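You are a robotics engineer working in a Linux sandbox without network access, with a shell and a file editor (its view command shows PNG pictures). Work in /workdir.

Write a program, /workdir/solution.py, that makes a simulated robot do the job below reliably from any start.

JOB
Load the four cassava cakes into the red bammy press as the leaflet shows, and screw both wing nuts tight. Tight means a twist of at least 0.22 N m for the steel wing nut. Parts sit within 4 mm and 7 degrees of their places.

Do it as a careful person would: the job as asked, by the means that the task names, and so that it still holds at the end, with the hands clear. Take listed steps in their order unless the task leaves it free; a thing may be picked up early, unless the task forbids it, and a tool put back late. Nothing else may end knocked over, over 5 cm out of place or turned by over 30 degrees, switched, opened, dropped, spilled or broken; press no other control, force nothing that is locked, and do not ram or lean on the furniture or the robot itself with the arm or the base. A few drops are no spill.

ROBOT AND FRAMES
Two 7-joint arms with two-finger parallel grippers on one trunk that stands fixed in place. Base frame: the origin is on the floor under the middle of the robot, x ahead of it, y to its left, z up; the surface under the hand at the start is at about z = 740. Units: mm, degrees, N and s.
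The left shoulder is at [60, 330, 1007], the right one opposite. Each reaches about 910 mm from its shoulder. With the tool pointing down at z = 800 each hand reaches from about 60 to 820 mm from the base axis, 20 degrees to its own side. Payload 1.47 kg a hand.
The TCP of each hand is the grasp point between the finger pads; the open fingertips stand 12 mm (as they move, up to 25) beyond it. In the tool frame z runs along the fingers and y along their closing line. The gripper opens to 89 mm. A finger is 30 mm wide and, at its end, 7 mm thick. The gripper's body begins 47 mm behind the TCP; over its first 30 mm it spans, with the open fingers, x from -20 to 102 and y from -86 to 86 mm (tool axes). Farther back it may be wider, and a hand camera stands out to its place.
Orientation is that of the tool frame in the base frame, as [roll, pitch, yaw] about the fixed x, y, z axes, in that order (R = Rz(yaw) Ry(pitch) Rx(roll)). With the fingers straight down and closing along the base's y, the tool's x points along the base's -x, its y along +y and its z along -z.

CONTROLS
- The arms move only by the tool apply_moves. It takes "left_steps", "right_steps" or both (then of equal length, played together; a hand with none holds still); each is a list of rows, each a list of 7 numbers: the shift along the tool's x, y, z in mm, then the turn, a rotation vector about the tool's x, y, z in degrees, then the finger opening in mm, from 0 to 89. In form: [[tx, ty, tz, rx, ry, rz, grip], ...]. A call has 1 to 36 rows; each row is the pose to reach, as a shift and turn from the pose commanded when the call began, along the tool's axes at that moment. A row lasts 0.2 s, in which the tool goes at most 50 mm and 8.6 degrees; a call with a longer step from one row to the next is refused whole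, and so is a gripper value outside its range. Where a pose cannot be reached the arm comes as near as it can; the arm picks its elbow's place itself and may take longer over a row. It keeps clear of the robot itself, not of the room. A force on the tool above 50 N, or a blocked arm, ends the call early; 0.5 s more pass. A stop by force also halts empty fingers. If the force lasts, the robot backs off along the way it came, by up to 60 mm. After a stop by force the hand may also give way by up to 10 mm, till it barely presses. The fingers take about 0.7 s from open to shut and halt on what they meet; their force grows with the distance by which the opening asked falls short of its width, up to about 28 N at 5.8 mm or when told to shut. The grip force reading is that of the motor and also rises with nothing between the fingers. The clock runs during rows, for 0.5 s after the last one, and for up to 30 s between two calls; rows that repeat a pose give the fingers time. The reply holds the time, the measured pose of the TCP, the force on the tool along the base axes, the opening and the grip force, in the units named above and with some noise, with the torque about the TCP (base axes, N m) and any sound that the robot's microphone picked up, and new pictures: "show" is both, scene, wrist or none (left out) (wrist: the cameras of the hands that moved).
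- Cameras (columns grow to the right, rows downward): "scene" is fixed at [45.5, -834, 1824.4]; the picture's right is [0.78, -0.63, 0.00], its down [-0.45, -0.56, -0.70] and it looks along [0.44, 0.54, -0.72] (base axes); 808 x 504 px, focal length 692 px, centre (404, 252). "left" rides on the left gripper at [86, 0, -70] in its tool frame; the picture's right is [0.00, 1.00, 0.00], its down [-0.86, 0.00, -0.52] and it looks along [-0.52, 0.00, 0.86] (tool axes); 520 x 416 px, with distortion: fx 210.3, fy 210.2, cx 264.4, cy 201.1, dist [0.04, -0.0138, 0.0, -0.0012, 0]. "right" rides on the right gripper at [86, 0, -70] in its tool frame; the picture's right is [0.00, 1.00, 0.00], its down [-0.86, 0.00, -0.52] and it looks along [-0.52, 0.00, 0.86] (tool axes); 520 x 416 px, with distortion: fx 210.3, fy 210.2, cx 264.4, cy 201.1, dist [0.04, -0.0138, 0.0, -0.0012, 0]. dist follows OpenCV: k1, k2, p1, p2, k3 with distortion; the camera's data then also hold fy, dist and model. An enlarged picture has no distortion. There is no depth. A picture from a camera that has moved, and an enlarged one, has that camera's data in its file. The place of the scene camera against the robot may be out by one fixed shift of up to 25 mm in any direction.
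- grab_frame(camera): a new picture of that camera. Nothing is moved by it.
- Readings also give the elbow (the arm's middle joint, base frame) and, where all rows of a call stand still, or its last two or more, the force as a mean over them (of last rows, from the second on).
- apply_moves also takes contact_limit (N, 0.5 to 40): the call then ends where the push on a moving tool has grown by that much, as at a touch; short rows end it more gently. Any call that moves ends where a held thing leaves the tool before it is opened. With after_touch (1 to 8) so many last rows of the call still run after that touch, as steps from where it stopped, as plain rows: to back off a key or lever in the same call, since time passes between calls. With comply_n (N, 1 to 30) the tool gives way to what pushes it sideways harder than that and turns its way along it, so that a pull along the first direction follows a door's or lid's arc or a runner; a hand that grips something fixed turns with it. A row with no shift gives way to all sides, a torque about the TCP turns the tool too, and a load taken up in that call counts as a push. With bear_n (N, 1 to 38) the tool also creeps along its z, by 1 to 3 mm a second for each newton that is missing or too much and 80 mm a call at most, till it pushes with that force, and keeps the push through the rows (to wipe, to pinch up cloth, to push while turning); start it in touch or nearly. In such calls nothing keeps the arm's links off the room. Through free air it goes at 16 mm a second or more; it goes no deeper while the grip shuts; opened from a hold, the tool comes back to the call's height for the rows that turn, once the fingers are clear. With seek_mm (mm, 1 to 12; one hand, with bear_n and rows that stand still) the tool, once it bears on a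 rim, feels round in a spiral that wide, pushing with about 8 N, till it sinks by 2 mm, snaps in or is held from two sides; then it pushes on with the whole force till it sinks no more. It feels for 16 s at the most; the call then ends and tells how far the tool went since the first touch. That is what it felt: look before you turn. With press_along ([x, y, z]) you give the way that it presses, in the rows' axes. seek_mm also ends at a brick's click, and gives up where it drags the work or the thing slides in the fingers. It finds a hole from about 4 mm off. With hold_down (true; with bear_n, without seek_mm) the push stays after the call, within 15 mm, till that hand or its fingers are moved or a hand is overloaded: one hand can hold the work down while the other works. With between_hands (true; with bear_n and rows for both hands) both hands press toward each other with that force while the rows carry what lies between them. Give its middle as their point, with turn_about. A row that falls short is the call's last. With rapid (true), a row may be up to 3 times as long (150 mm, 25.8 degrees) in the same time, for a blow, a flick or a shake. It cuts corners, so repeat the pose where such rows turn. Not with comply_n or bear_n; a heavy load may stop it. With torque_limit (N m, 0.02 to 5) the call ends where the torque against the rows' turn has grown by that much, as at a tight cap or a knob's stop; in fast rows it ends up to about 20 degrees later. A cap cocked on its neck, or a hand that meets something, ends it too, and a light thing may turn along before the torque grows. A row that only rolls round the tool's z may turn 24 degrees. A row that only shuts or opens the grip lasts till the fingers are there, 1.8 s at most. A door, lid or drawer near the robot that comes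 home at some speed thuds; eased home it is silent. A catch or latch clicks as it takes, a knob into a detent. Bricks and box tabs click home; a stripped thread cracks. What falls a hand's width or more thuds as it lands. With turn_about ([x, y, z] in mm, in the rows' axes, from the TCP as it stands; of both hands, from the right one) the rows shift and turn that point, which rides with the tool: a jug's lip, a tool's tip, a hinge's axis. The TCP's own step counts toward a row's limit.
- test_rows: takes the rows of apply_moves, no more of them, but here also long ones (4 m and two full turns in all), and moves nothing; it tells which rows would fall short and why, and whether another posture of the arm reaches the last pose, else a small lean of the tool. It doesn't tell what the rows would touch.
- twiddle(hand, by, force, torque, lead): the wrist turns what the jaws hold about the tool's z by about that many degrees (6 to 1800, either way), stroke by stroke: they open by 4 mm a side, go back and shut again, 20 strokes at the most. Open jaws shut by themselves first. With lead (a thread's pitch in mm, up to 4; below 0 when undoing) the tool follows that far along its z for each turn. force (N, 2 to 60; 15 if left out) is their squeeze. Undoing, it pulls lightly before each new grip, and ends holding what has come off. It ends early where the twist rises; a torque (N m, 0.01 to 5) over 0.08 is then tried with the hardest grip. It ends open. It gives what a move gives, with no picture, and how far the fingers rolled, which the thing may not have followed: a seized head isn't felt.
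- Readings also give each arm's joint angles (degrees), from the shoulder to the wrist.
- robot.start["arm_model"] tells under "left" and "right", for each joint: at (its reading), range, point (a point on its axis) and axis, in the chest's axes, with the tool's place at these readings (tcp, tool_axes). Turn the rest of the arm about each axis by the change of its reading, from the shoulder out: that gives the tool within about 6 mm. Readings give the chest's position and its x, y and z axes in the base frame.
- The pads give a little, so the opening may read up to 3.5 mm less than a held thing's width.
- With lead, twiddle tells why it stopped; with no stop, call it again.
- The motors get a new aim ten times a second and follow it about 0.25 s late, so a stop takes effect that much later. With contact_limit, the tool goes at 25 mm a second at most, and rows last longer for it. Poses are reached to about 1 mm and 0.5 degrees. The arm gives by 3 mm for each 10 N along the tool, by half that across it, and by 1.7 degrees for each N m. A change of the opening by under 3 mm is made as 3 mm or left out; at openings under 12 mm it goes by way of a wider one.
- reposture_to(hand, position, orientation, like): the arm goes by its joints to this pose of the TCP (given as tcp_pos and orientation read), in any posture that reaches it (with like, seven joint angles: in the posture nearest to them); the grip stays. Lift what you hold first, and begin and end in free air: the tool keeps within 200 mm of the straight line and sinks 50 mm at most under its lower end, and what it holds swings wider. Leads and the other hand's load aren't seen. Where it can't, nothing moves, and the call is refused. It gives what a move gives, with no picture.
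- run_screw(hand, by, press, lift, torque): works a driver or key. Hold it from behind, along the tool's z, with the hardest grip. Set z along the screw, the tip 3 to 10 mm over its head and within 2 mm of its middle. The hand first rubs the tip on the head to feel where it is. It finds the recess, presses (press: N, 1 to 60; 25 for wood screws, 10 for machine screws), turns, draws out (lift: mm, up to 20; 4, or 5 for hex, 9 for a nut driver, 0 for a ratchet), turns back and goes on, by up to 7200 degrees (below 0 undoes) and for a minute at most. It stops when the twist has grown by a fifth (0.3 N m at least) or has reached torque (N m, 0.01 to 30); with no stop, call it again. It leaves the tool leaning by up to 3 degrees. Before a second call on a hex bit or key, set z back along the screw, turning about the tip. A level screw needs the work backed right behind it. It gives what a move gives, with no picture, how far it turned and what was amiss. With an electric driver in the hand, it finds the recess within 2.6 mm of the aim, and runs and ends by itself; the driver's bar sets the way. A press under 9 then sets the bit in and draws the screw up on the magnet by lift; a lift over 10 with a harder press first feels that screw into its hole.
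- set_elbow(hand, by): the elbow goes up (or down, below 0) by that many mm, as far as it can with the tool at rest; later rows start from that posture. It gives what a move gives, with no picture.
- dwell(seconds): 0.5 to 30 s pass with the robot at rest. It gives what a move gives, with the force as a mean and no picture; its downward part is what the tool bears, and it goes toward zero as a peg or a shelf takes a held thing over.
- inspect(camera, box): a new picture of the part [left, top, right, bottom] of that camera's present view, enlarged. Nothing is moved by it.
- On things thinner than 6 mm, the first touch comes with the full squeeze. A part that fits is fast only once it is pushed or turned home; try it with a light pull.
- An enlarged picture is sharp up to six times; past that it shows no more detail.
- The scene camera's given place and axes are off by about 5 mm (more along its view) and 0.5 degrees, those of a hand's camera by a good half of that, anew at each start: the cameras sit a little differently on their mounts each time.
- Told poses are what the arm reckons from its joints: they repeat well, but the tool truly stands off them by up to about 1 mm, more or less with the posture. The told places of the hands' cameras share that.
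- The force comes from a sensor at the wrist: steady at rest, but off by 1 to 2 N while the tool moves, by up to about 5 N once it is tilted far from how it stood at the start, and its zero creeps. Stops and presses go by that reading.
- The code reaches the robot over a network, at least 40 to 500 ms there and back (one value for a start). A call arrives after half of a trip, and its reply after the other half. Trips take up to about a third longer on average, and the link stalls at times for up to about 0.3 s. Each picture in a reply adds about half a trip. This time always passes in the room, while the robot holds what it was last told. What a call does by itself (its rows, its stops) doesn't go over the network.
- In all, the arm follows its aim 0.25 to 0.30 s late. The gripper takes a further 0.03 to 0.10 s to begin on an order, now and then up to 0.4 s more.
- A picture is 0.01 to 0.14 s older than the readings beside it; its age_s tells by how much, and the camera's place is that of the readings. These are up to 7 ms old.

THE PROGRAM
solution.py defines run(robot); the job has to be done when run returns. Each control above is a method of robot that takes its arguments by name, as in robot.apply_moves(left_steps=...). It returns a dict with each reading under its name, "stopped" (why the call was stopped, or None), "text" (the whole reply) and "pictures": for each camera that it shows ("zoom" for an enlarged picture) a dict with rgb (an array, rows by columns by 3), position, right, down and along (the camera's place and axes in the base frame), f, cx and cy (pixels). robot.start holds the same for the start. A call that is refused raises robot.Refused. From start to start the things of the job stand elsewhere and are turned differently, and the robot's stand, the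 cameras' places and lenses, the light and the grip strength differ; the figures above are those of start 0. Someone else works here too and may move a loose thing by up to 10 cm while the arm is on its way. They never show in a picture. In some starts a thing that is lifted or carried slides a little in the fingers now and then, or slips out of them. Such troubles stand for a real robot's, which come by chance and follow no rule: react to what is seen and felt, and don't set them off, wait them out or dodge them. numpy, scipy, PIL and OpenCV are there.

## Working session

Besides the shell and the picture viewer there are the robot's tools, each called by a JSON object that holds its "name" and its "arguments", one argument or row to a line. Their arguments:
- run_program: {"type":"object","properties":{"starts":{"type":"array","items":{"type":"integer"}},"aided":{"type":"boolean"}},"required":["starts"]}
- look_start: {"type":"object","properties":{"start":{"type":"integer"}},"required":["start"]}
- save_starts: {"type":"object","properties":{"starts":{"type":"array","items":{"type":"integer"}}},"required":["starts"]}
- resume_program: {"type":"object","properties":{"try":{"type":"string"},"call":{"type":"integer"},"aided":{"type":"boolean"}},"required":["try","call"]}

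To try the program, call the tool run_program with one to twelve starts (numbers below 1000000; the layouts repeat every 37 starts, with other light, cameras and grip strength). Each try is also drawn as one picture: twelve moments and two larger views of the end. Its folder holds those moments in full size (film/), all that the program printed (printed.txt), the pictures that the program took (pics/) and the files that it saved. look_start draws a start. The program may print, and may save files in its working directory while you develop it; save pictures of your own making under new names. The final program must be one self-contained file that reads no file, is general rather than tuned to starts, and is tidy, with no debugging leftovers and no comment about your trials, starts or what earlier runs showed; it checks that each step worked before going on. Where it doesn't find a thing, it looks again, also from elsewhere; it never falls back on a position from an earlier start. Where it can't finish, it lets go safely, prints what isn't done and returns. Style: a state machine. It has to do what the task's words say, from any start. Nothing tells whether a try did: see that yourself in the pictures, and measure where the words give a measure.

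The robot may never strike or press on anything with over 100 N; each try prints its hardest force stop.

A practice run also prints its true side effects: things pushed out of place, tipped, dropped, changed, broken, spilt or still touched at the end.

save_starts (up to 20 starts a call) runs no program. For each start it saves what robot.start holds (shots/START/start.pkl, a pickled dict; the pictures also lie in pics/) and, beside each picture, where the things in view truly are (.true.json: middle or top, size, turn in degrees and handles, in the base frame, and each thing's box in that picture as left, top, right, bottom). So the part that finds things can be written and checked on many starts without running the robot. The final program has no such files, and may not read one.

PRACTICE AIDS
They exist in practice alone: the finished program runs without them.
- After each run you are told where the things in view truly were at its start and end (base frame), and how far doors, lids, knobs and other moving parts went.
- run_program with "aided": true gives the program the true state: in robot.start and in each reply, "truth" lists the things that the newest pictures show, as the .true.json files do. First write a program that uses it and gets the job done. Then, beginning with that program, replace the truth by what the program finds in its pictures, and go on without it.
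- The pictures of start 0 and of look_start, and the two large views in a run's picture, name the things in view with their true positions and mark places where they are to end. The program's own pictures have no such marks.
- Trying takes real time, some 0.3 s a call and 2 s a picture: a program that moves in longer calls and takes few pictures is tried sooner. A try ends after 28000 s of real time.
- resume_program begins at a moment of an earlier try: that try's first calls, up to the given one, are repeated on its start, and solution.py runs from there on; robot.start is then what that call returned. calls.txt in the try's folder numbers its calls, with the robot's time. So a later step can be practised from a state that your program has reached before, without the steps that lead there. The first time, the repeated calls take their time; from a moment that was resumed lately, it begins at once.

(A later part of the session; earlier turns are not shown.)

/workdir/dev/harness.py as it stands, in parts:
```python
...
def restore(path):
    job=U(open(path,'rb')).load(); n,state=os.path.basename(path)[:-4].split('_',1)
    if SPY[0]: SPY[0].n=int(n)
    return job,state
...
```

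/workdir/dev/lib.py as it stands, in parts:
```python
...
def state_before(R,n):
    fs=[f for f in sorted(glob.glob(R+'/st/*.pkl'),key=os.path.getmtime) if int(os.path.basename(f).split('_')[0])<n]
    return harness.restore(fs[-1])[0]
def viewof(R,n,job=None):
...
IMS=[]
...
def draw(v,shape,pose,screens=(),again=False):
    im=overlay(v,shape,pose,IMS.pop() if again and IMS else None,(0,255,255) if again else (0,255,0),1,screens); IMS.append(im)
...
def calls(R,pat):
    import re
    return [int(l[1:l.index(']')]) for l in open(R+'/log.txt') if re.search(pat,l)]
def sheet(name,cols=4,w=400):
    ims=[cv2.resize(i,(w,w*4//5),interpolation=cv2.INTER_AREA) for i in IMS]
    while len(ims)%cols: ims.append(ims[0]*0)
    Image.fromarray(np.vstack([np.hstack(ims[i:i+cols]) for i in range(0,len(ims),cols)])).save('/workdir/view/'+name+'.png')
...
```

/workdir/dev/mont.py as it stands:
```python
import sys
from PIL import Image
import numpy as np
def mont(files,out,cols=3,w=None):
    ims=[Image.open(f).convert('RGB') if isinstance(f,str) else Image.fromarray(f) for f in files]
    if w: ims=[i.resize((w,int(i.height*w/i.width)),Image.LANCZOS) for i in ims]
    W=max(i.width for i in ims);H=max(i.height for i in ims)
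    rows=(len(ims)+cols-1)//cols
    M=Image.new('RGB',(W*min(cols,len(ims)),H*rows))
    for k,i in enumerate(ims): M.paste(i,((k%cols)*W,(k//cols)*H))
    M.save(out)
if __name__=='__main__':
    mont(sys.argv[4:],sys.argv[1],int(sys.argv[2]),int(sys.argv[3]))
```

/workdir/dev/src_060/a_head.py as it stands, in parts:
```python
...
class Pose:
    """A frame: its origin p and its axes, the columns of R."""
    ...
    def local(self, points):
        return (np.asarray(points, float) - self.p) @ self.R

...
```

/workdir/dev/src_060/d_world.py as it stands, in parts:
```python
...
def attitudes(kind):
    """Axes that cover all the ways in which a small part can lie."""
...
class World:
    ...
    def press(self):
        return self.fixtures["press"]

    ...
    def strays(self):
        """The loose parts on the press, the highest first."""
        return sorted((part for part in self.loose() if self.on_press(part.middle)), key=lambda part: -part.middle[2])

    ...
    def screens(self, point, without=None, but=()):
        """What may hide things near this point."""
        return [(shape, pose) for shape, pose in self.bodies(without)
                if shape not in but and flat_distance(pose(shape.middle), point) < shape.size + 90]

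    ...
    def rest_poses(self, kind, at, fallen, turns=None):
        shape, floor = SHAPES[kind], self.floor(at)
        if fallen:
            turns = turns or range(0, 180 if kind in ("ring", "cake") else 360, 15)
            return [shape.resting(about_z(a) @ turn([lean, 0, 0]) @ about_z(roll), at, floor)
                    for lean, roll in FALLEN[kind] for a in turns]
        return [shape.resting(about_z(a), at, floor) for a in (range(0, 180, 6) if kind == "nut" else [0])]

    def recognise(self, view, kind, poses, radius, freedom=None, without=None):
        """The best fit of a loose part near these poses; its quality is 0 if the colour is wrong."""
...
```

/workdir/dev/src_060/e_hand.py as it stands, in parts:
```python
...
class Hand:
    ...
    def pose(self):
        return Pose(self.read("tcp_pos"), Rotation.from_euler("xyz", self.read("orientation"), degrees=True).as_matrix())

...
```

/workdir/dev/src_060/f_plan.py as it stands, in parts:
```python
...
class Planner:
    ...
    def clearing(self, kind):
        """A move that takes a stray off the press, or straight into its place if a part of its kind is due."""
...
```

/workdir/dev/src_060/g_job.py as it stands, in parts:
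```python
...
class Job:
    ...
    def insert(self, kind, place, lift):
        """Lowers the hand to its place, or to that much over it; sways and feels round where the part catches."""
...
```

```bash
cd /workdir && cat src/c_view.py; cat src/b_shapes.py | sed -n 1,212p
```

```text
# ---------------------------------------------------------------- pictures

Fit = namedtuple("Fit", "pose quality count")
Match = namedtuple("Match", "view quality count points edges normals noise")

# How far a fit may move a thing: along x, y, z (mm) and about them (degrees).
SLIDING = (20, 20, 0.01, 0.01, 0.01, 0.01)
ON_THE_FLAT = (20, 20, 0.01, 0.01, 0.01, 20)
SLIGHTLY = (2, 2, 0.5, 3, 3, 3)
FREELY = (20, 20, 20, 20, 20, 20)
# How far off (mm) the rounds of a fit look for edges.
NEAR, FAR = (1.6, 1.0, 0.7), (4.0, 2.5, 1.6, 1.0, 0.7)


class View:
    """An enlarged hand camera picture: a pinhole camera with its image."""

    def __init__(self, picture, correction=np.zeros(6), screens=()):
        self.picture, self.rgb, self.screens = picture, picture["rgb"], list(screens)
        left, _, right = np.linalg.svd(np.array([picture[k] for k in ("right", "down", "along")]).T)
        self.told = Pose(picture["position"], left @ right)
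        self.focal = float(picture["f"])
        self.centre = np.array([picture["cx"], picture["cy"]]) - 0.5
        self.limits = np.array(self.rgb.shape[1::-1])
        self.correct(correction)
        self._fields = {}

    def correct(self, correction):
        self.camera = self.told @ Pose(correction[:3], turn(correction[3:]))
        self.eye = self.camera.p
        return self

    def project(self, points):
        q = self.camera.local(points)
        return q[..., :2] / np.maximum(q[..., 2:], 1.0) * self.focal + self.centre

    def lift(self, pixels, z):
        """Where the rays through these pixels meet the level z."""
        x = (np.asarray(pixels, float) - self.centre) / self.focal
        rays = np.concatenate([x, np.ones(x.shape[:-1] + (1,))], -1) @ self.camera.R.T
        return self.eye + rays * ((z - self.eye[2]) / np.minimum(rays[..., 2:], -1e-3))

    def contains(self, pixels, margin=2):
        return ((pixels >= margin) & (pixels < self.limits - 1 - margin)).all(-1)

    def scale(self, point):
        """Pixels per mm at this point."""
        return self.focal / max(self.camera.local(point)[2], 30.0)

    def sample(self, image, pixels):
        pixels = np.clip(pixels, -9999, 9999).astype(np.float32)
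        return cv2.remap(image, pixels[..., 0], pixels[..., 1], cv2.INTER_LINEAR)

    def cover(self, solids, pose, grow=0.0):
        """Mask of the pixels that these solids cover."""
        mask = np.zeros(self.rgb.shape[:2], np.uint8)
        for _, corners in solids:
            points = pose(corners)
            points = points[self.camera.local(points)[:, 2] > 10]
            if len(points) > 2:
                hull = cv2.convexHull(np.clip(self.project(points), -9999, 9999).round().astype(np.int32))
                cv2.fillConvexPoly(mask, hull, 1)
                cv2.polylines(mask, [hull], True, 1, min(200, 1 + int(2 * grow * self.scale(points.mean(0)))))
        return mask > 0

    def field(self, name):
        """Smoothed, white-balanced and edge images, made when first asked for."""
        if not self._fields:
            soft = cv2.GaussianBlur(self.rgb.astype(np.float32), (0, 0), 1.0)
            tone = np.sqrt(soft + 8) * 20
            gx, gy = (cv2.Sobel(tone, cv2.CV_32F, *d, ksize=3, scale=1 / 8) for d in ((1, 0), (0, 1)))
            power = (gx * gx + gy * gy).sum(2)
            floor = max(1.5, 2.2 * float(np.sqrt(np.percentile(power, 40))))
            double = np.dstack([(gx * gx - gy * gy).sum(2), 2 * (gx * gy).sum(2)])
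            colours = soft[::4, ::4].reshape(-1, 3) + 4
            saturation = np.ptp(colours, axis=1) / colours.max(1)
            grey = np.median(colours[saturation <= max(0.3, np.percentile(saturation, 5))], axis=0)
            self._fields = {"soft": soft, "colour": (soft + 4) / grey, "tone": tone, "floor": floor,
                            "edge": np.sqrt(power), "grain": double / (power + (1.5 * floor) ** 2)[..., None]}
        return self._fields[name]

    def trace(self, points, tangents):
        """Pixels and image normals of edge points."""
        pixels = self.project(points)
        along = unit(self.project(points + 0.05 * tangents) - pixels)
        return pixels, np.c_[along[:, 1], -along[:, 0]]

    def find_edges(self, pixels, normals, reach):
        """Offset to the best edge along each normal, and whether there is one."""
        steps = np.arange(-reach - 1, reach + 1.01, 0.5)
        lines = pixels[:, None] + steps[None, :, None] * normals[:, None]
        aside = 2 * (normals[:, None, ::-1] * (1, -1))
        left, middle, right = (self.sample(self.field("tone"), lines + k * aside) for k in (-1, 0, 1))
        tone = (left + middle + right) / 3
        slope = np.linalg.norm(tone[:, 2:] - tone[:, :-2], axis=2)
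        crossing = np.linalg.norm(right - left, axis=2)[:, 2:-2] / 4
        before, here, after = slope[:, :-2], slope[:, 1:-1], slope[:, 2:]
        steps, floor = steps[2:-2], 0.65 * self.field("floor")
        peaks = (here >= before) & (here >= after) & (here > floor) & (crossing < 0.55 * here)
        merit = peaks * np.minimum(here, 8 * floor) * np.exp(-(steps / reach) ** 2)
        rows, best = np.arange(len(pixels)), merit.argmax(1)
        a, b, c = before[rows, best], here[rows, best], after[rows, best]
        return steps[best] + np.clip(0.25 * (a - c) / (a - 2 * b + c - 1e-6), -0.25, 0.25), merit[rows, best] > 0

    def visible(self, shape, pose, screens=()):
        points, tangents = shape.outline(pose, self.eye, self.screens + list(screens))
        inside = self.contains(self.project(pose(points)), 4)
        return points[inside], tangents[inside]

    def search(self, shape, poses, radius, screens, keep):
        """Slides each pose over a level disc and gives the best matches of the outline."""
        middle = poses[0](shape.middle)
        step = max(1.0, 1.3 / self.scale(middle), radius / 22)
        grain = cv2.GaussianBlur(self.field("grain"), (0, 0), 0.45 * step * self.scale(middle))
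        shifts, matches = disc(radius, step), []
        for pose in poses:
            points, tangents = self.visible(shape, pose, screens)
            if len(points) < 12:
                continue
            thin = slice(None, None, 1 + len(points) // 130)
            points, tangents = pose(points[thin]), tangents[thin] @ pose.R.T
            want = doubled(self.trace(points, tangents)[1]).astype(np.float32)
            x, y, z = ((shifts @ self.camera.R).T[..., None].astype(np.float32)
                       + self.camera.local(points).T[:, None].astype(np.float32))
            columns, rows = (value / z * self.focal + float(centre) for value, centre in zip((x, y), self.centre))
            scores = cv2.remap(grain, columns, rows, cv2.INTER_LINEAR).reshape(len(shifts), -1) @ want.ravel() / len(want)
            matches.append((scores.max(), pose.shifted(shifts[scores.argmax()])))
        return [pose for _, pose in sorted(matches, key=lambda m: -m[0])[:keep]]

    def match(self, shape, pose, screens, reach):
        """The edges found within reach (mm) of a thing's outline."""
        points, tangents = self.visible(shape, pose, screens)
        if len(points) < 12:
            return Match(self, 0.0, 0, points[:0], None, None, None)
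        scale = self.scale(pose(shape.middle))
        pixels, normals = self.trace(pose(points), tangents @ pose.R.T)
        offsets, good = self.find_edges(pixels, normals, max(2.0, round(reach * scale)))
        return Match(self, float(np.mean(good & (np.abs(offsets) < max(0.9, 0.4 * scale)))), len(points), points[good],
                     (pixels + offsets[:, None] * normals)[good], normals[good], max(0.5, 0.2 * scale))

    def fit(self, shape, start, freedom=ON_THE_FLAT, screens=(), frame=np.eye(3), reaches=NEAR, others=()):
        """Draws the outline onto the edges in this view and any others; freedom counts along the frame's axes."""
        middle, freedom, x = start(shape.middle), np.array(freedom, float), np.zeros(6)

        def moved(x):
            R = turn(frame @ (x[3:] * freedom[3:]))
            return Pose(middle + frame @ (x[:3] * freedom[:3]) + R @ (start.p - middle), R @ start.R)

        def misses(x, matches):
            pose = moved(x)
            return np.concatenate([dot(m.view.project(pose(m.points)) - m.edges, m.normals) / m.noise for m in matches])

        for reach in reaches:
            matches = [view.match(shape, moved(x), screens, reach) for view in (self, *others)]
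            matches = [match for match in matches if len(match.points) >= 8]
            for _ in range(4 if matches else 0):
                miss = misses(x, matches)
                slopes = np.array([(misses(x + 1e-3 * e, matches) - miss) / 1e-3 for e in np.eye(6)]).T
                weights = 0.25 / (1 + miss ** 2)
                x = x - np.linalg.solve(slopes.T @ (slopes * weights[:, None]) + np.eye(6),
                                        slopes.T @ (miss * weights) + x)
        match = self.match(shape, moved(x), screens, NEAR[-1])
        return Fit(moved(x), match.quality, match.count)

    def locate(self, shape, poses, radius, freedom=ON_THE_FLAT, screens=(), frame=np.eye(3)):
        """The best fit that starts from one of these poses, each slid by up to the radius."""
        keep, schedules = (8, (NEAR, FAR)) if freedom is FREELY else (3, (NEAR,))
        starts = self.search(shape, poses, radius, screens, keep) + (poses if len(poses) == 1 else [])
        fits = [self.fit(shape, pose, freedom, screens, frame, reaches) for pose, reaches in product(starts, schedules)]
        return max(fits, key=lambda f: f.quality, default=Fit(poses[0], 0.0, 0))


def doubled(normals):
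    """Directions as double angles, so that an edge matches whichever side is the brighter."""
    return np.c_[normals[:, 0] ** 2 - normals[:, 1] ** 2, 2 * normals[:, 0] * normals[:, 1]]


# ---------------------------------------------------------------- shapes of the parts

def prism(corners, low, high, axes=(0, 1, 2)):
    """A convex polygon (counterclockwise) drawn out from low to high, as (planes, corners)."""
    corners = np.array(corners, float)
    along = unit(np.roll(corners, -1, 0) - corners)
    out = np.c_[along[:, 1], -along[:, 0]]
    normals = np.vstack([np.c_[out, np.zeros(len(out))], UP, -UP])
    offsets = np.r_[(out * corners).sum(1), high, -low]
    points = np.vstack([np.c_[corners, np.full(len(corners), h)] for h in (low, high)])
    order = np.argsort(axes)
    return (normals[:, order], offsets), points[:, order]


def block(x, y, z):
    return prism([(x[0], y[0]), (x[1], y[0]), (x[1], y[1]), (x[0], y[1])], *z)


def drum(radius, low, high, x=0.0, y=0.0):
    return prism(toward(np.arange(0.0, 360.0, 15.0))[:, :2] * radius + (x, y), low, high)


def circle(radius, height, x=0.0):
    angles = np.linspace(0, 360, int(np.clip(radius * 3, 20, 60)), endpoint=False)
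    return toward(angles) * radius + (x, 0, height), toward(angles + 90)


def segment(a, b, spacing=1.5):
    a, b = np.array(a, float), np.array(b, float)
    count = max(1, int(np.linalg.norm(b - a) / spacing))
    share = (np.arange(count)[:, None] + 0.5) / count
    return a + (b - a) * share, np.tile(unit(b - a), (count, 1))


class Shape:
    """A thing's convex pieces and the edges that a camera sees; z is its axis, its foot at z = 0."""

    def __init__(self, solids, edges=(), walls=(), bore=0.0):
        self.solids, self.walls, self.bore = solids, walls, bore
        self.edges = list(edges)
        self.corners = np.vstack([s[1] for s in solids])
        self.low, self.high = self.corners.min(0), self.corners.max(0)
        self.middle = (self.low + self.high) / 2
        self.size = np.linalg.norm(self.corners - self.middle, axis=1).max()

    def hides(self, points, eye):
        """Which points lie behind or inside it, seen from the eye (all in its own frame)."""
        result, rays = np.zeros(len(points), bool), eye - points
        for (normals, offsets), _ in self.solids:
            room, rate = offsets - 0.3 - points @ normals.T, rays @ normals.T
            reach = room / np.where(np.abs(rate) < 1e-9, 1e-9, rate)
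            result |= np.where(rate < 0, reach, 0).max(1).clip(0) < np.where(rate >= 0, reach, 1).min(1).clip(max=1)
        if self.bore:
            shares = [np.clip((z - points[:, 2:]) / (rays[:, 2:] + 1e-9), 0, 1) for z in (0, self.high[2])]
            result &= np.maximum(*[flat_norm(points + share * rays) for share in shares]) > self.bore + 0.1
        return result

    def outline(self, pose, eye, screens=()):
        """Edge points and their tangents in its own frame, without those that are hidden."""
        here, edges = pose.local(eye), list(self.edges)
        spacing = max(2.0, 0.7 / (flat_norm(unit(here)) + 1e-6))
        for radius, low, high in self.walls:
            span = np.degrees(np.arccos(min(1.0, radius / (flat_norm(here) + 1e-6))))
            for side in (-span, span) if span > 45 else ():
                foot = toward(heading(here) + side) * radius
                edges.append(segment(foot + low * UP, foot + high * UP, spacing))
        points, tangents = (np.vstack(column) for column in zip(*edges))
        seen = ~self.hides(points, here)
        for shape, place in screens:
            seen[seen] = ~shape.hides(place.local(pose(points[seen])), place.local(eye))
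        return points[seen], tangents[seen]

    def distance(self, points, limit):
        """Distance of points in the thing's frame from it, up to the limit; never too long."""
        result = np.full(len(points), float(limit))
        for (normals, offsets), corners in self.solids:
            near = ((points > corners.min(0) - limit) & (points < corners.max(0) + limit)).all(1)
            result[near] = np.minimum(result[near], (points[near] @ normals.T - offsets).max(1, initial=-99))
        return result

    def resting(self, R, at, floor=TABLE):
        """The pose with these axes whose middle is over `at` and which touches the floor."""
        middle = R @ self.middle
        return Pose([at[0] - middle[0], at[1] - middle[1], floor - (self.corners @ R[2]).min()], R)


def nut_shape():
    wing = np.array([(8.0, 1.0), (12.7, 2.3), (19.75, 13.0), (19.75, 20.0), (17.0, 22.8),
                     (13.3, 21.8), (8.0, 10.3)])
    solids = [drum(9.0, 0, 12)]
    edges = [circle(r, h) for r in (9.0, 4.25) for h in (0, 12)]
    for side in (1, -1):
        corners = (wing * (side, 1))[::side]
        solids.append(prism(corners, -2.2, 2.2, axes=(0, 2, 1)))
        edges += [segment((a[0], y, a[1]), (b[0], y, b[1]))
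                  for a, b in zip(corners, corners[1:]) for y in (-2.05, 2.05)]
    return Shape(solids, edges, [(9.0, 0, 12)])


def cake_shape(squeeze=1.0):
    """A cake; between the fingers it is narrower along its y."""
    scale, outline = np.array([1.0, squeeze, 1.0]), toward(np.arange(0.0, 360.0, 15.0))
    solids = [prism((outline * radius * scale)[:, :2], low, 22 - low) for radius, low in ((21, 1.5), (19.5, 0))]
    circles = (circle(19.45, 22), circle(19.45, 0), circle(20.9, 1.5))
    return Shape(solids, [(points * scale, unit(tangents * scale)) for points, tangents in circles],
                 [(20.9, 1.5, 20.5)] if squeeze == 1 else ())


def bar_shape():
    edges = rectangle(172, 17, 0, 1, 5.0) + rectangle(172, 17, 18, 1, 5.0) + [circle(5.25, 18, x) for x in STUDS]
    return Shape([block((-172, 172), (-17, 17), (0, 18))], edges)


def rectangle(x, y, z, corner, spacing=6.0):
    """The straight parts of a level rectangle with round corners."""
    return ([segment((corner - x, side * y, z), (x - corner, side * y, z), spacing) for side in (1, -1)]
            + [segment((side * x, corner - y, z), (side * x, y - corner, z), spacing) for side in (1, -1)])


def press_shape():
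    (x, y), plate, rim, tip = PLATE_HALF, PLATE_TOP - TABLE, RIM_TOP - TABLE, STUD_TOP - TABLE
    solids = [block((-x, x), (-y, y), (0, plate))]
    solids += [drum(30.5, plate, rim, seat) for seat in SEATS] + [drum(4.0, plate, tip, stud) for stud in STUDS]
    solids += [drum(7.5, plate, plate + 5, 165 * i, 36 * j) for i in (1, -1) for j in (1, -1)]
    return Shape(solids, [circle(r, rim, seat) for seat in SEATS for r in (26.25, 30.45)])


def tray_shape():
    half, top = TRAY_HALF, TRAY_TOP - TABLE
    whole = (-half, half)
    solids = [block(whole, whole, (0, TRAY_FLOOR - TABLE))]
    for wall in ((-half, 5 - half), (half - 5, half)):
        solids += [block(wall, whole, (0, top)), block(whole, wall, (0, top))]
    return Shape(solids, rectangle(half, half, top - 1, 15))


def leaflet_shape():
    """The origin is the middle of its lower edge; y points to its back."""
    half = LEAFLET_WIDTH / 2
    top = np.array([0, LEAFLET_DEPTH / 2, LEAFLET_HEIGHT])
    solid = prism([(0, 0), (LEAFLET_DEPTH, 0), top[1:]], -half, half, axes=(1, 2, 0))
    ends = [np.array([x, 0, 1.0]) for x in (-half, half)]
    return Shape([solid], [segment(*ends, 8.0)] + [segment(end, end + top / 3, 4.0) for end in ends])


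SHAPES = {
    "press": press_shape(),
    "plate": Shape(press_shape().solids[:1]),
    "tray": tray_shape(),
    "leaflet": leaflet_shape(),
    "ring": Shape([drum(25.5, 0, 36)], [circle(r, h) for r in (25.4, 22.4) for h in (0, 36)],
                  [(25.4, 0, 36)], bore=22.5),
    "cake": cake_shape(),
    "squeezed cake": cake_shape(0.91),
    "cake top": Shape([drum(19.5, 0, 22)], [circle(19.45, 22)]),
    "plunger": Shape([drum(21.5, 0, 11), drum(11.0, 11, 38.7), drum(10.0, 11, 40)],
                     [circle(21.5, 11), circle(21.5, 0), circle(10.9, 11), circle(10.9, 38.7)],
                     [(21.5, 0, 11), (10.9, 11, 38)]),
    "bar": bar_shape(),
    "bar holes": Shape([block((-172, 172), (-17, 17), (0, 18))], [circle(5.25, 18, x) for x in STUDS]),
    "nut": nut_shape(),
    "seat": Shape([drum(30.5, -7, 0)], [circle(r, 0) for r in (26.25, 30.45)]),
    "stud": Shape([drum(4.0, -89, -1), drum(3.0, -1, 0)], [circle(3.0, 0)], [(4.0, -70, -2)]),
    "stud from above": Shape([drum(4.0, -89, -1), drum(3.0, -1, 0)], [circle(3.0, 0), circle(4.0, -1)]),
}


def fingertip(opening):
    """How far the fingertips stand beyond the TCP; the linkage lengthens as it shuts."""
    return float(np.sqrt(55.0 ** 2 - (opening / 2 - 9.0) ** 2) - 29.7)


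def finger_solids(opening):
    """Pads, ribs and linkage in the tool frame."""
    tip, half = fingertip(opening), opening / 2
    pieces = ((PAD_HALF, 7, 0, 41), (8, 13, 7, 41), (12, 27, 41, 55), (16, max(46, 70 - half), 55, 90))
    return [block((-width, width), sorted((side * half, side * (half + out))), (tip - back, tip - front))
            for side in (1, -1) for width, out, front, back in pieces]


PALM = [block((-25, 25), (-54, 54), (-150, -46))]
FITTINGS = [block((74, 110), (-14, 14), (-101, -66)), block((-57, 90), (-22, 22), (-150, -82)),
            block((-38, 38), (-54, 54), (-150, -77))]
WRIST = [block((-40, 40), (-40, 40), (-190, -150)), block((-60, 60), (-60, 60), (-300, -190))]


def skin(solids, spacing):
    """Points all over the faces of the boxes round these solids."""
    points = []
    for _, corners in solids:
        low, high = corners.min(0), corners.max(0)
        lines = [np.linspace(a, b, int(np.ceil((b - a) / spacing)) + 1) for a, b in zip(low, high)]
        grid = np.stack(np.meshgrid(*lines), -1).reshape(-1, 3)
        points.append(grid[(np.isclose(grid, low) | np.isclose(grid, high)).any(1)])
    return np.vstack(points)


@lru_cache(maxsize=None)
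def hand_points(opening, swept):
    """Points on the hand in the tool frame, and the room that each needs besides.

    With swept, they include the room through which the fingers shut.
    """
    fingers = finger_solids(opening)
    between = [block((-PAD_HALF, PAD_HALF), (-opening / 2, opening / 2), (0, fingertip(18)))] * swept
    groups = ((skin(fingers[:2] + fingers[4:6] + between, 7), 0), (skin(fingers[2:4] + fingers[6:], 12), 3),
              (skin(PALM + FITTINGS, 17), 5), (skin(WRIST, 30), 14))
    return np.vstack([g[0] for g in groups]), np.concatenate([np.full(len(g[0]), g[1]) for g in groups])
```

```bash
cd /workdir && cat > /tmp/t1.py <<'E'
import sys; sys.path.insert(0,'/workdir/dev')
from lib import *
import lib
for R,ns in (('runs/061_start7012',(172,174,193,196,200,202,204)),('runs/061_start7021',None)):
    if ns is None:
        ns=[n for n in calls(R,' inspect ') if n>200][:7]
    for n in ns:
        v=viewof(R,n); lib.IMS.append(v.rgb)
    lib.IMS.append(v.rgb*0)
    print(R,ns)
sheet('lean',4,400)
E
python /tmp/t1.py
```

```text
runs/061_start7012 (172, 174, 193, 196, 200, 202, 204)
runs/061_start7021 [202, 209, 211, 218, 226, 230, 231]
```

View /workdir/view/lean.png

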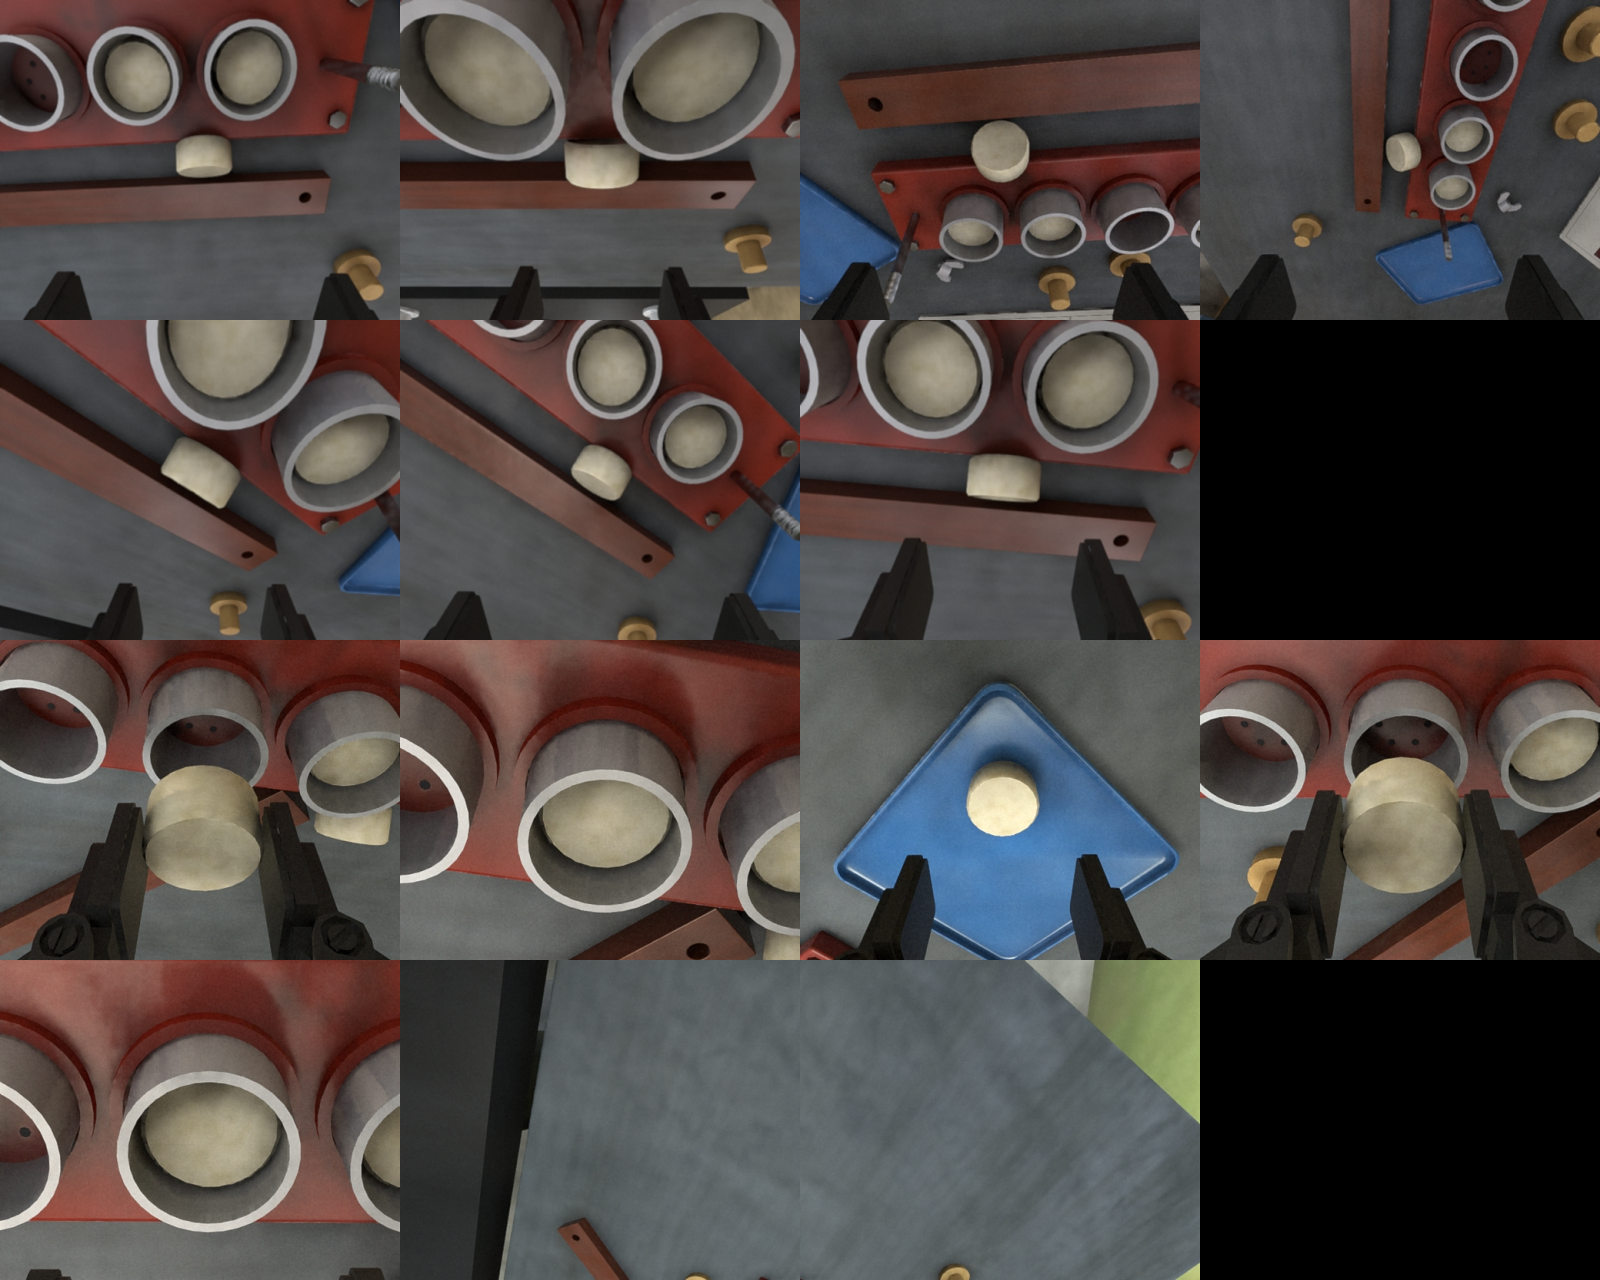

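```bash
cd /workdir && cat > /tmp/t2.py <<'E'
import sys; sys.path.insert(0,'/workdir/dev')
from lib import *
import lib
R='runs/061_start7012'
T={int(l.split()[0]):eval(l.split(' ',1)[1]) for l in open(R+'/truth.txt')}
for n in (172,174,193,196,200,202,204):
    j=state_before(R,n); v=viewof(R,n,j); w=j.world
    w.parts=[p for p in w.parts if not(p.kind=='cake' and p.slot is None)]
    tr=[t for t in T.get(n,[]) if t[0]=='cake' and t[1][0]<590]
    at=np.array([568,-176,760.])
    f=w.recognise(v,'cake',w.rest_poses('cake',at,True),10)
    g=v.fit(SHAPES['cake'],f.pose,FREELY,w.screens(at),reaches=FAR)
    poses=[Pose(at+2*UP-A@SHAPES['cake'].middle,A) for A in attitudes('cake')]
    h=w.recognise(v,'cake',poses,6,FREELY)
    print(n,tr,'flat',round(f.quality,2),f.count,round(f.pose.lean),'| free',round(g.quality,2),round(g.pose.lean),g.pose(SHAPES['cake'].middle),'| all',round(h.quality,2),round(h.pose.lean),h.pose(SHAPES['cake'].middle))
    lib.draw(v,SHAPES['cake'],h.pose,w.screens(at))
sheet('lean',4,400)
E
python /tmp/t2.py
```

```text
172 [('cake', [568.0, -176.0, 762.0], -43.0, 125)] flat 0.52 110 95 | free 0.57 96 [ 568.76 -175.7   763.4 ] | all 0.46 5 [ 571.88 -175.51  765.07]
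174 [('cake', [568.0, -176.0, 762.0], -43.0, 125)] flat 0.3 77 89 | free 0.34 88 [ 577.55 -175.65  762.52] | all 0.84 55 [ 569.83 -176.23  763.97]
193 [('cake', [568.0, -176.0, 762.0], -43.0, 125)] flat 0.29 142 92 | free 0.41 108 [ 563.61 -176.89  770.52] | all 0.89 56 [ 567.7  -177.44  763.59]
196 [('cake', [568.0, -176.0, 762.0], -43.0, 125)] flat 0.52 122 86 | free 0.54 85 [ 566.09 -180.77  757.57] | all 0.66 18 [ 569.29 -175.55  765.34]
200 [('cake', [568.0, -176.0, 762.0], -43.0, 125)] flat 0.3 100 92 | free 0.33 101 [ 567.36 -176.53  760.2 ] | all 0.51 55 [ 570.24 -174.17  767.  ]
202 [('cake', [568.0, -176.0, 762.0], -43.0, 125)] flat 0.54 110 89 | free 0.55 89 [ 568.18 -176.06  761.  ] | all 0.5 11 [ 572.65 -174.05  770.  ]
204 [('cake', [568.0, -176.0, 762.0], -43.0, 125)] flat 0.36 102 93 | free 0.34 96 [ 568.33 -175.69  761.3 ] | all 0.66 54 [ 569.12 -175.66  764.83]
```

View /workdir/view/lean.png

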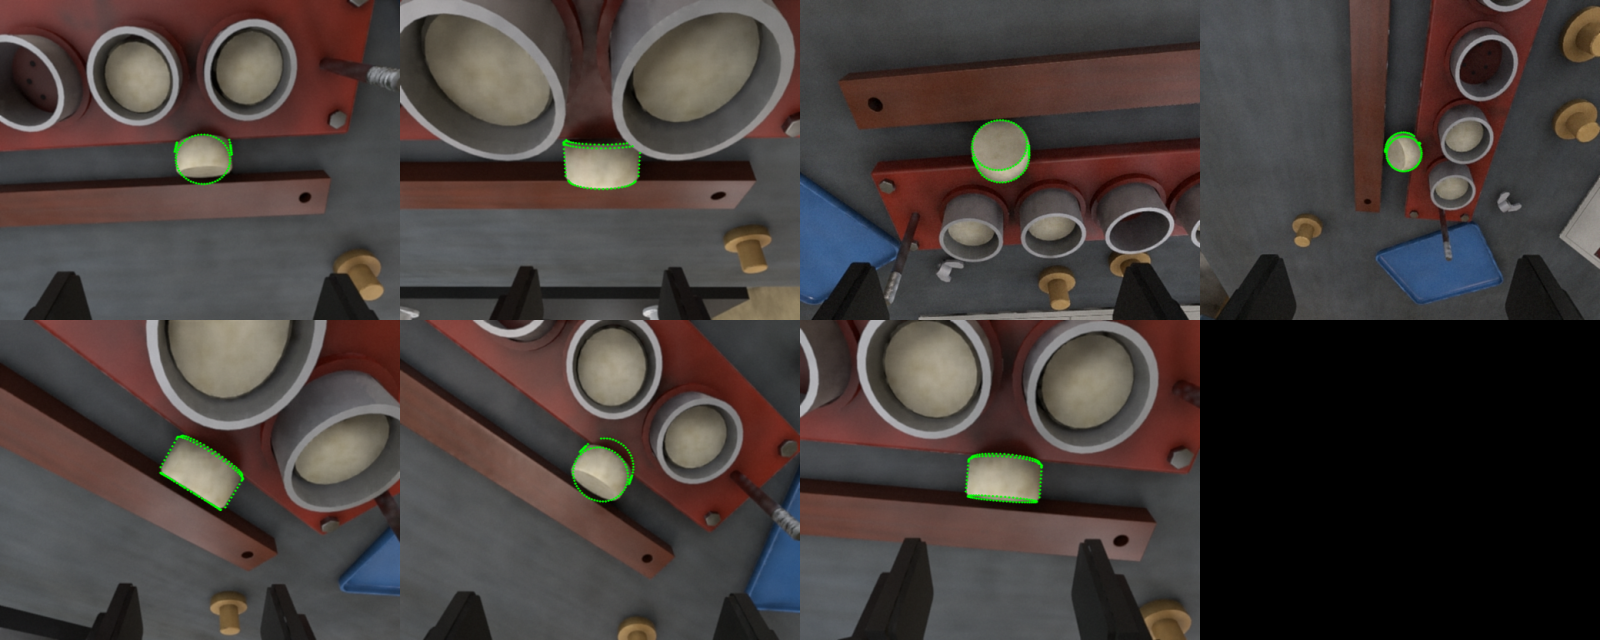

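```bash
cd /workdir && grep -E '^\[[0-9]+\] (==|#)' runs/061_start7014/log.txt | awk '{n=substr($1,2)+0; if(n>=60 && n<154) print substr($0,1,150)}' | grep -v -E 'target|held|lowered|in slot|== (carry|set_in|release|check|fetch|choose)' | head -40
cat > /tmp/t3.py <<'E'
import sys; sys.path.insert(0,'/workdir/dev')
from lib import *
job,_=harness.restore('runs/061_start7014/st/132_choose.pkl')
w=job.world
for p in w.parts:
    if p.kind=='ring': print(p.slot,p.propped,p.middle,round(p.pose.lean))
s=w.strays()[0]
print(w.press.local(s.middle))
for pr in (True,False):
    s.propped=pr; job.planner.known={}
    m=job.planner.clearing('ring'); print(pr,m and (m.hand.name,m.cost,m.slot,180-m.pick.lean,180-m.place.lean,m.pick.p))
E
python /tmp/t3.py
```

```text
[63] # move ring left 3 13 [523.28 326.16 758.  ] 0 tilt 0 0
[65] # pick shift [0.11 0.38 0.  ] [-0. -0.  0.] gap 12.0
[71] # TROUBLE left the tool
[71] == recover real 225
[73] == search real 227
[75] # missing ['ring']
[77] # missing ['ring']
[79] # missing ['ring']
[79] # propped ring [] [640.38 116.79 729.51] 11 gap -32.9 merit 0.0
[79] # propped ring [(0.69, 144), (0.47, 178), (0.32, 174)] [630.77 120.07 778.16] 15 gap -5.7 merit 0.44
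[79] # propped ring [(0.7, 141), (0.55, 172), (0.47, 171)] [627.8  116.48 778.85] 11 gap -3.8 merit 0.52
[79] # propped ring [(0.7, 141), (0.52, 172), (0.46, 170)] [627.88 116.39 778.99] 12 gap -3.8 merit 0.5
[79] # propped ring [(0.9, 172), (0.91, 197), (0.92, 195)] [627.13 119.17 778.05] 0 gap 0.0 merit 0.84
[79] # propped ring [(0.9, 172), (0.91, 197), (0.92, 195)] [627.13 119.17 778.05] 0 gap 0.0 merit 0.84
[79] # propped ring [(0.65, 143), (0.57, 169), (0.4, 168)] [629.87 120.35 775.93] 10 gap -6.1 merit 0.49
[79] # propped ring [(0.68, 145), (0.46, 178), (0.33, 175)] [630.65 120.1  778.3 ] 14 gap -5.4 merit 0.44
[79] # propped ring [(0.7, 185), (0.16, 179), (0.13, 150)] [603.45 113.6  822.94] 94 gap 30.0 merit 0.32
[79] # propped ring [(0.7, 186), (0.13, 178), (0.16, 144)] [603.33 113.67 821.33] 94 gap 30.0 merit 0.32
[79] # propped ring [(0.42, 33), (0.38, 29)] [653.47 120.73 735.06] 95 gap -31.9 merit 0.27
[79] # propped ring [(0.45, 22), (0.31, 45), (0.52, 33)] [653.03 121.46 734.09] 97 gap -33.4 merit 0.28
[79] # propped ring [(0.4, 25), (0.46, 28), (0.3, 30)] [636.65 116.25 736.76] 20 gap -28.9 merit 0.25
[79] # propped ring [(0.67, 144), (0.48, 179), (0.29, 173)] [631.19 120.38 777.83] 16 gap -6.5 merit 0.43
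[79] # propped ring [(0.43, 143), (0.26, 170), (0.15, 147)] [653.03 115.51 766.56] 70 gap -8.5 merit 0.25
[79] # propped ring [(0.51, 186), (0.15, 183), (0.12, 181)] [645.58 119.94 788.97] 70 gap -1.0 merit 0.24
[79] # propped ring [(0.46, 134), (0.42, 165), (0.32, 154)] [633.17 119.15 772.76] 17 gap -9.5 merit 0.36
[79] # propped ring [(0.44, 135), (0.43, 167), (0.32, 155)] [633.02 119.33 772.84] 17 gap -9.8 merit 0.36
[79] # propped ring [(0.46, 186), (0.19, 194), (0.04, 185)] [631.5  126.66 827.  ] 70 gap 30.0 merit 0.21
[79] # propped ring [(0.31, 186), (0.14, 184), (0.17, 181)] [645.4  123.65 788.11] 69 gap -1.9 merit 0.19
[79] # propped ring [(0.34, 186), (0.32, 133), (0.17, 183)] [631.6  120.98 804.86] 88 gap 18.7 merit 0.25
[79] # propped ring [(0.44, 186), (0.16, 134), (0.16, 186)] [628.35 121.68 807.32] 88 gap 21.4 merit 0.24
[79] # propped ring [(0.35, 181), (0.64, 148), (0.27, 178)] [622.57 120.32 779.5 ] 20 gap -6.2 merit 0.37
[79] # propped ring [(0.38, 176), (0.66, 146), (0.3, 170)] [620.44 120.46 776.12] 18 gap -9.0 merit 0.4
[79] # propped ring [(0.92, 171), (0.91, 196), (0.95, 190)] [627.13 119.16 778.06] 0 gap 0.0 merit 0.85
[79] # propped ring [(0.89, 172), (0.92, 196), (0.92, 194)] [627.13 119.17 778.08] 0 gap 0.1 merit 0.84
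[79] # propped ring [(0.59, 185), (0.67, 174), (0.41, 187)] [624.75 119.7  779.7 ] 7 gap -1.3 merit 0.51
[79] # propped ring [(0.37, 175), (0.64, 148), (0.32, 169)] [620.36 120.16 776.58] 18 gap -8.5 merit 0.4
[79] # propped ring [(0.91, 172), (0.91, 197), (0.93, 190)] [627.13 119.16 778.08] 0 gap 0.1 merit 0.85
[79] # propped ring [(0.91, 172), (0.91, 196), (0.95, 190)] [627.13 119.17 778.06] 0 gap 0.0 merit 0.85
[79] # propped ring [(0.35, 202), (0.57, 179), (0.28, 193)] [623.72 119.59 782.52] 13 gap -0.7 merit 0.37
[79] # propped ring [(0.34, 199), (0.56, 181), (0.28, 192)] [623.76 119.1  782.36] 13 gap -0.8 merit 0.36
2 False [629.09  -4.37 778.  ] 0
1 False [628.48 -70.31 778.  ] 0
None True [627.6  119.14 778.  ] 0
0 False [ 627.55 -135.17  778.  ] 0
[156.02   0.78  38.  ]
True None
False ('left', np.float64(32.65366259701821), 3, np.float64(30.000000000198497), np.float64(30.00714779949098), array([623.97, 126.1 , 797.67]))
```

```bash
cd /workdir && grep -n "swept" src/*.py && cat dev/ed.py && grep -E '^\[[0-9]+\] (==|#)' runs/056_start6009/log.txt | grep -E 'TROUBLE|move' | awk '{print substr($0,1,140)}' | tail -22 | head -12; ls runs | grep -E '^05[7-9]'
```

```text
src/b_shapes.py:201:def hand_points(opening, swept):
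src/b_shapes.py:204:    With swept, they include the room through which the fingers shut.
src/b_shapes.py:207:    between = [block((-PAD_HALF, PAD_HALF), (-opening / 2, opening / 2), (0, fingertip(18)))] * swept
src/e_hand.py:89:    def gaps(self, positions, axes, opening, without=None, load=None, swept=False):
src/e_hand.py:91:        points, room = hand_points(round(opening), swept)
src/e_hand.py:229:                around, above = self.gaps(positions, axes, opening, load=load, swept=True)
src/e_hand.py:270:        around, above = self.gaps(positions, axes, 89, swept=True)
src/f_plan.py:135:                swept = without is not None and without.propped
src/f_plan.py:136:                around, above = hand.gaps(positions[reached], axes[reached], opening, without, swept=swept)
import glob
def sub(p,*pairs):
    p=glob.glob('/workdir/src/'+p+'*.py')[0] if len(p)==1 else p
    s=open(p).read()
    for a,b in zip(pairs[::2],pairs[1::2]):
        assert a in s,(p,a[:80])
        s=s.replace(a,b)
    open(p,'w').write(s)
def between(p,a,b,new):
    p=glob.glob('/workdir/src/'+p+'*.py')[0]
    s=open(p).read(); i=s.index(a); j=s.index(b,i) if b else len(s)
    open(p,'w').write(s[:i]+new+s[j:])
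[296] # move plunger right None 96 [ 402.4  -560.39  756.59] 112 tilt 38 58
[304] # TROUBLE the fingers met something on their way to the plunger
[306] # move plunger right None 101 [ 404.27 -562.84  755.82] 111 tilt 45 47
[313] # TROUBLE the fingers met something on their way to the plunger
[315] # move plunger right None 135 [ 405.58 -562.22  756.24] 112 tilt 38 58
[321] # TROUBLE the fingers met something on their way to the plunger
[323] # move plunger right None 142 [ 407.24 -564.44  755.49] 112 tilt 45 47
[329] # TROUBLE the fingers met something on their way to the plunger
[331] # move plunger right None 204 [ 408.13 -563.82  755.96] 112 tilt 45 47
[338] # TROUBLE the fingers met something on their way to the plunger
[340] # move plunger right None 14 [ 407.66 -566.64  756.29] 112 tilt 0 0
[355] # move plunger right None 49 [ 412.61 -552.    756.66] 112 tilt 38 58
057_start6009
058_start6002
059_start6010
```

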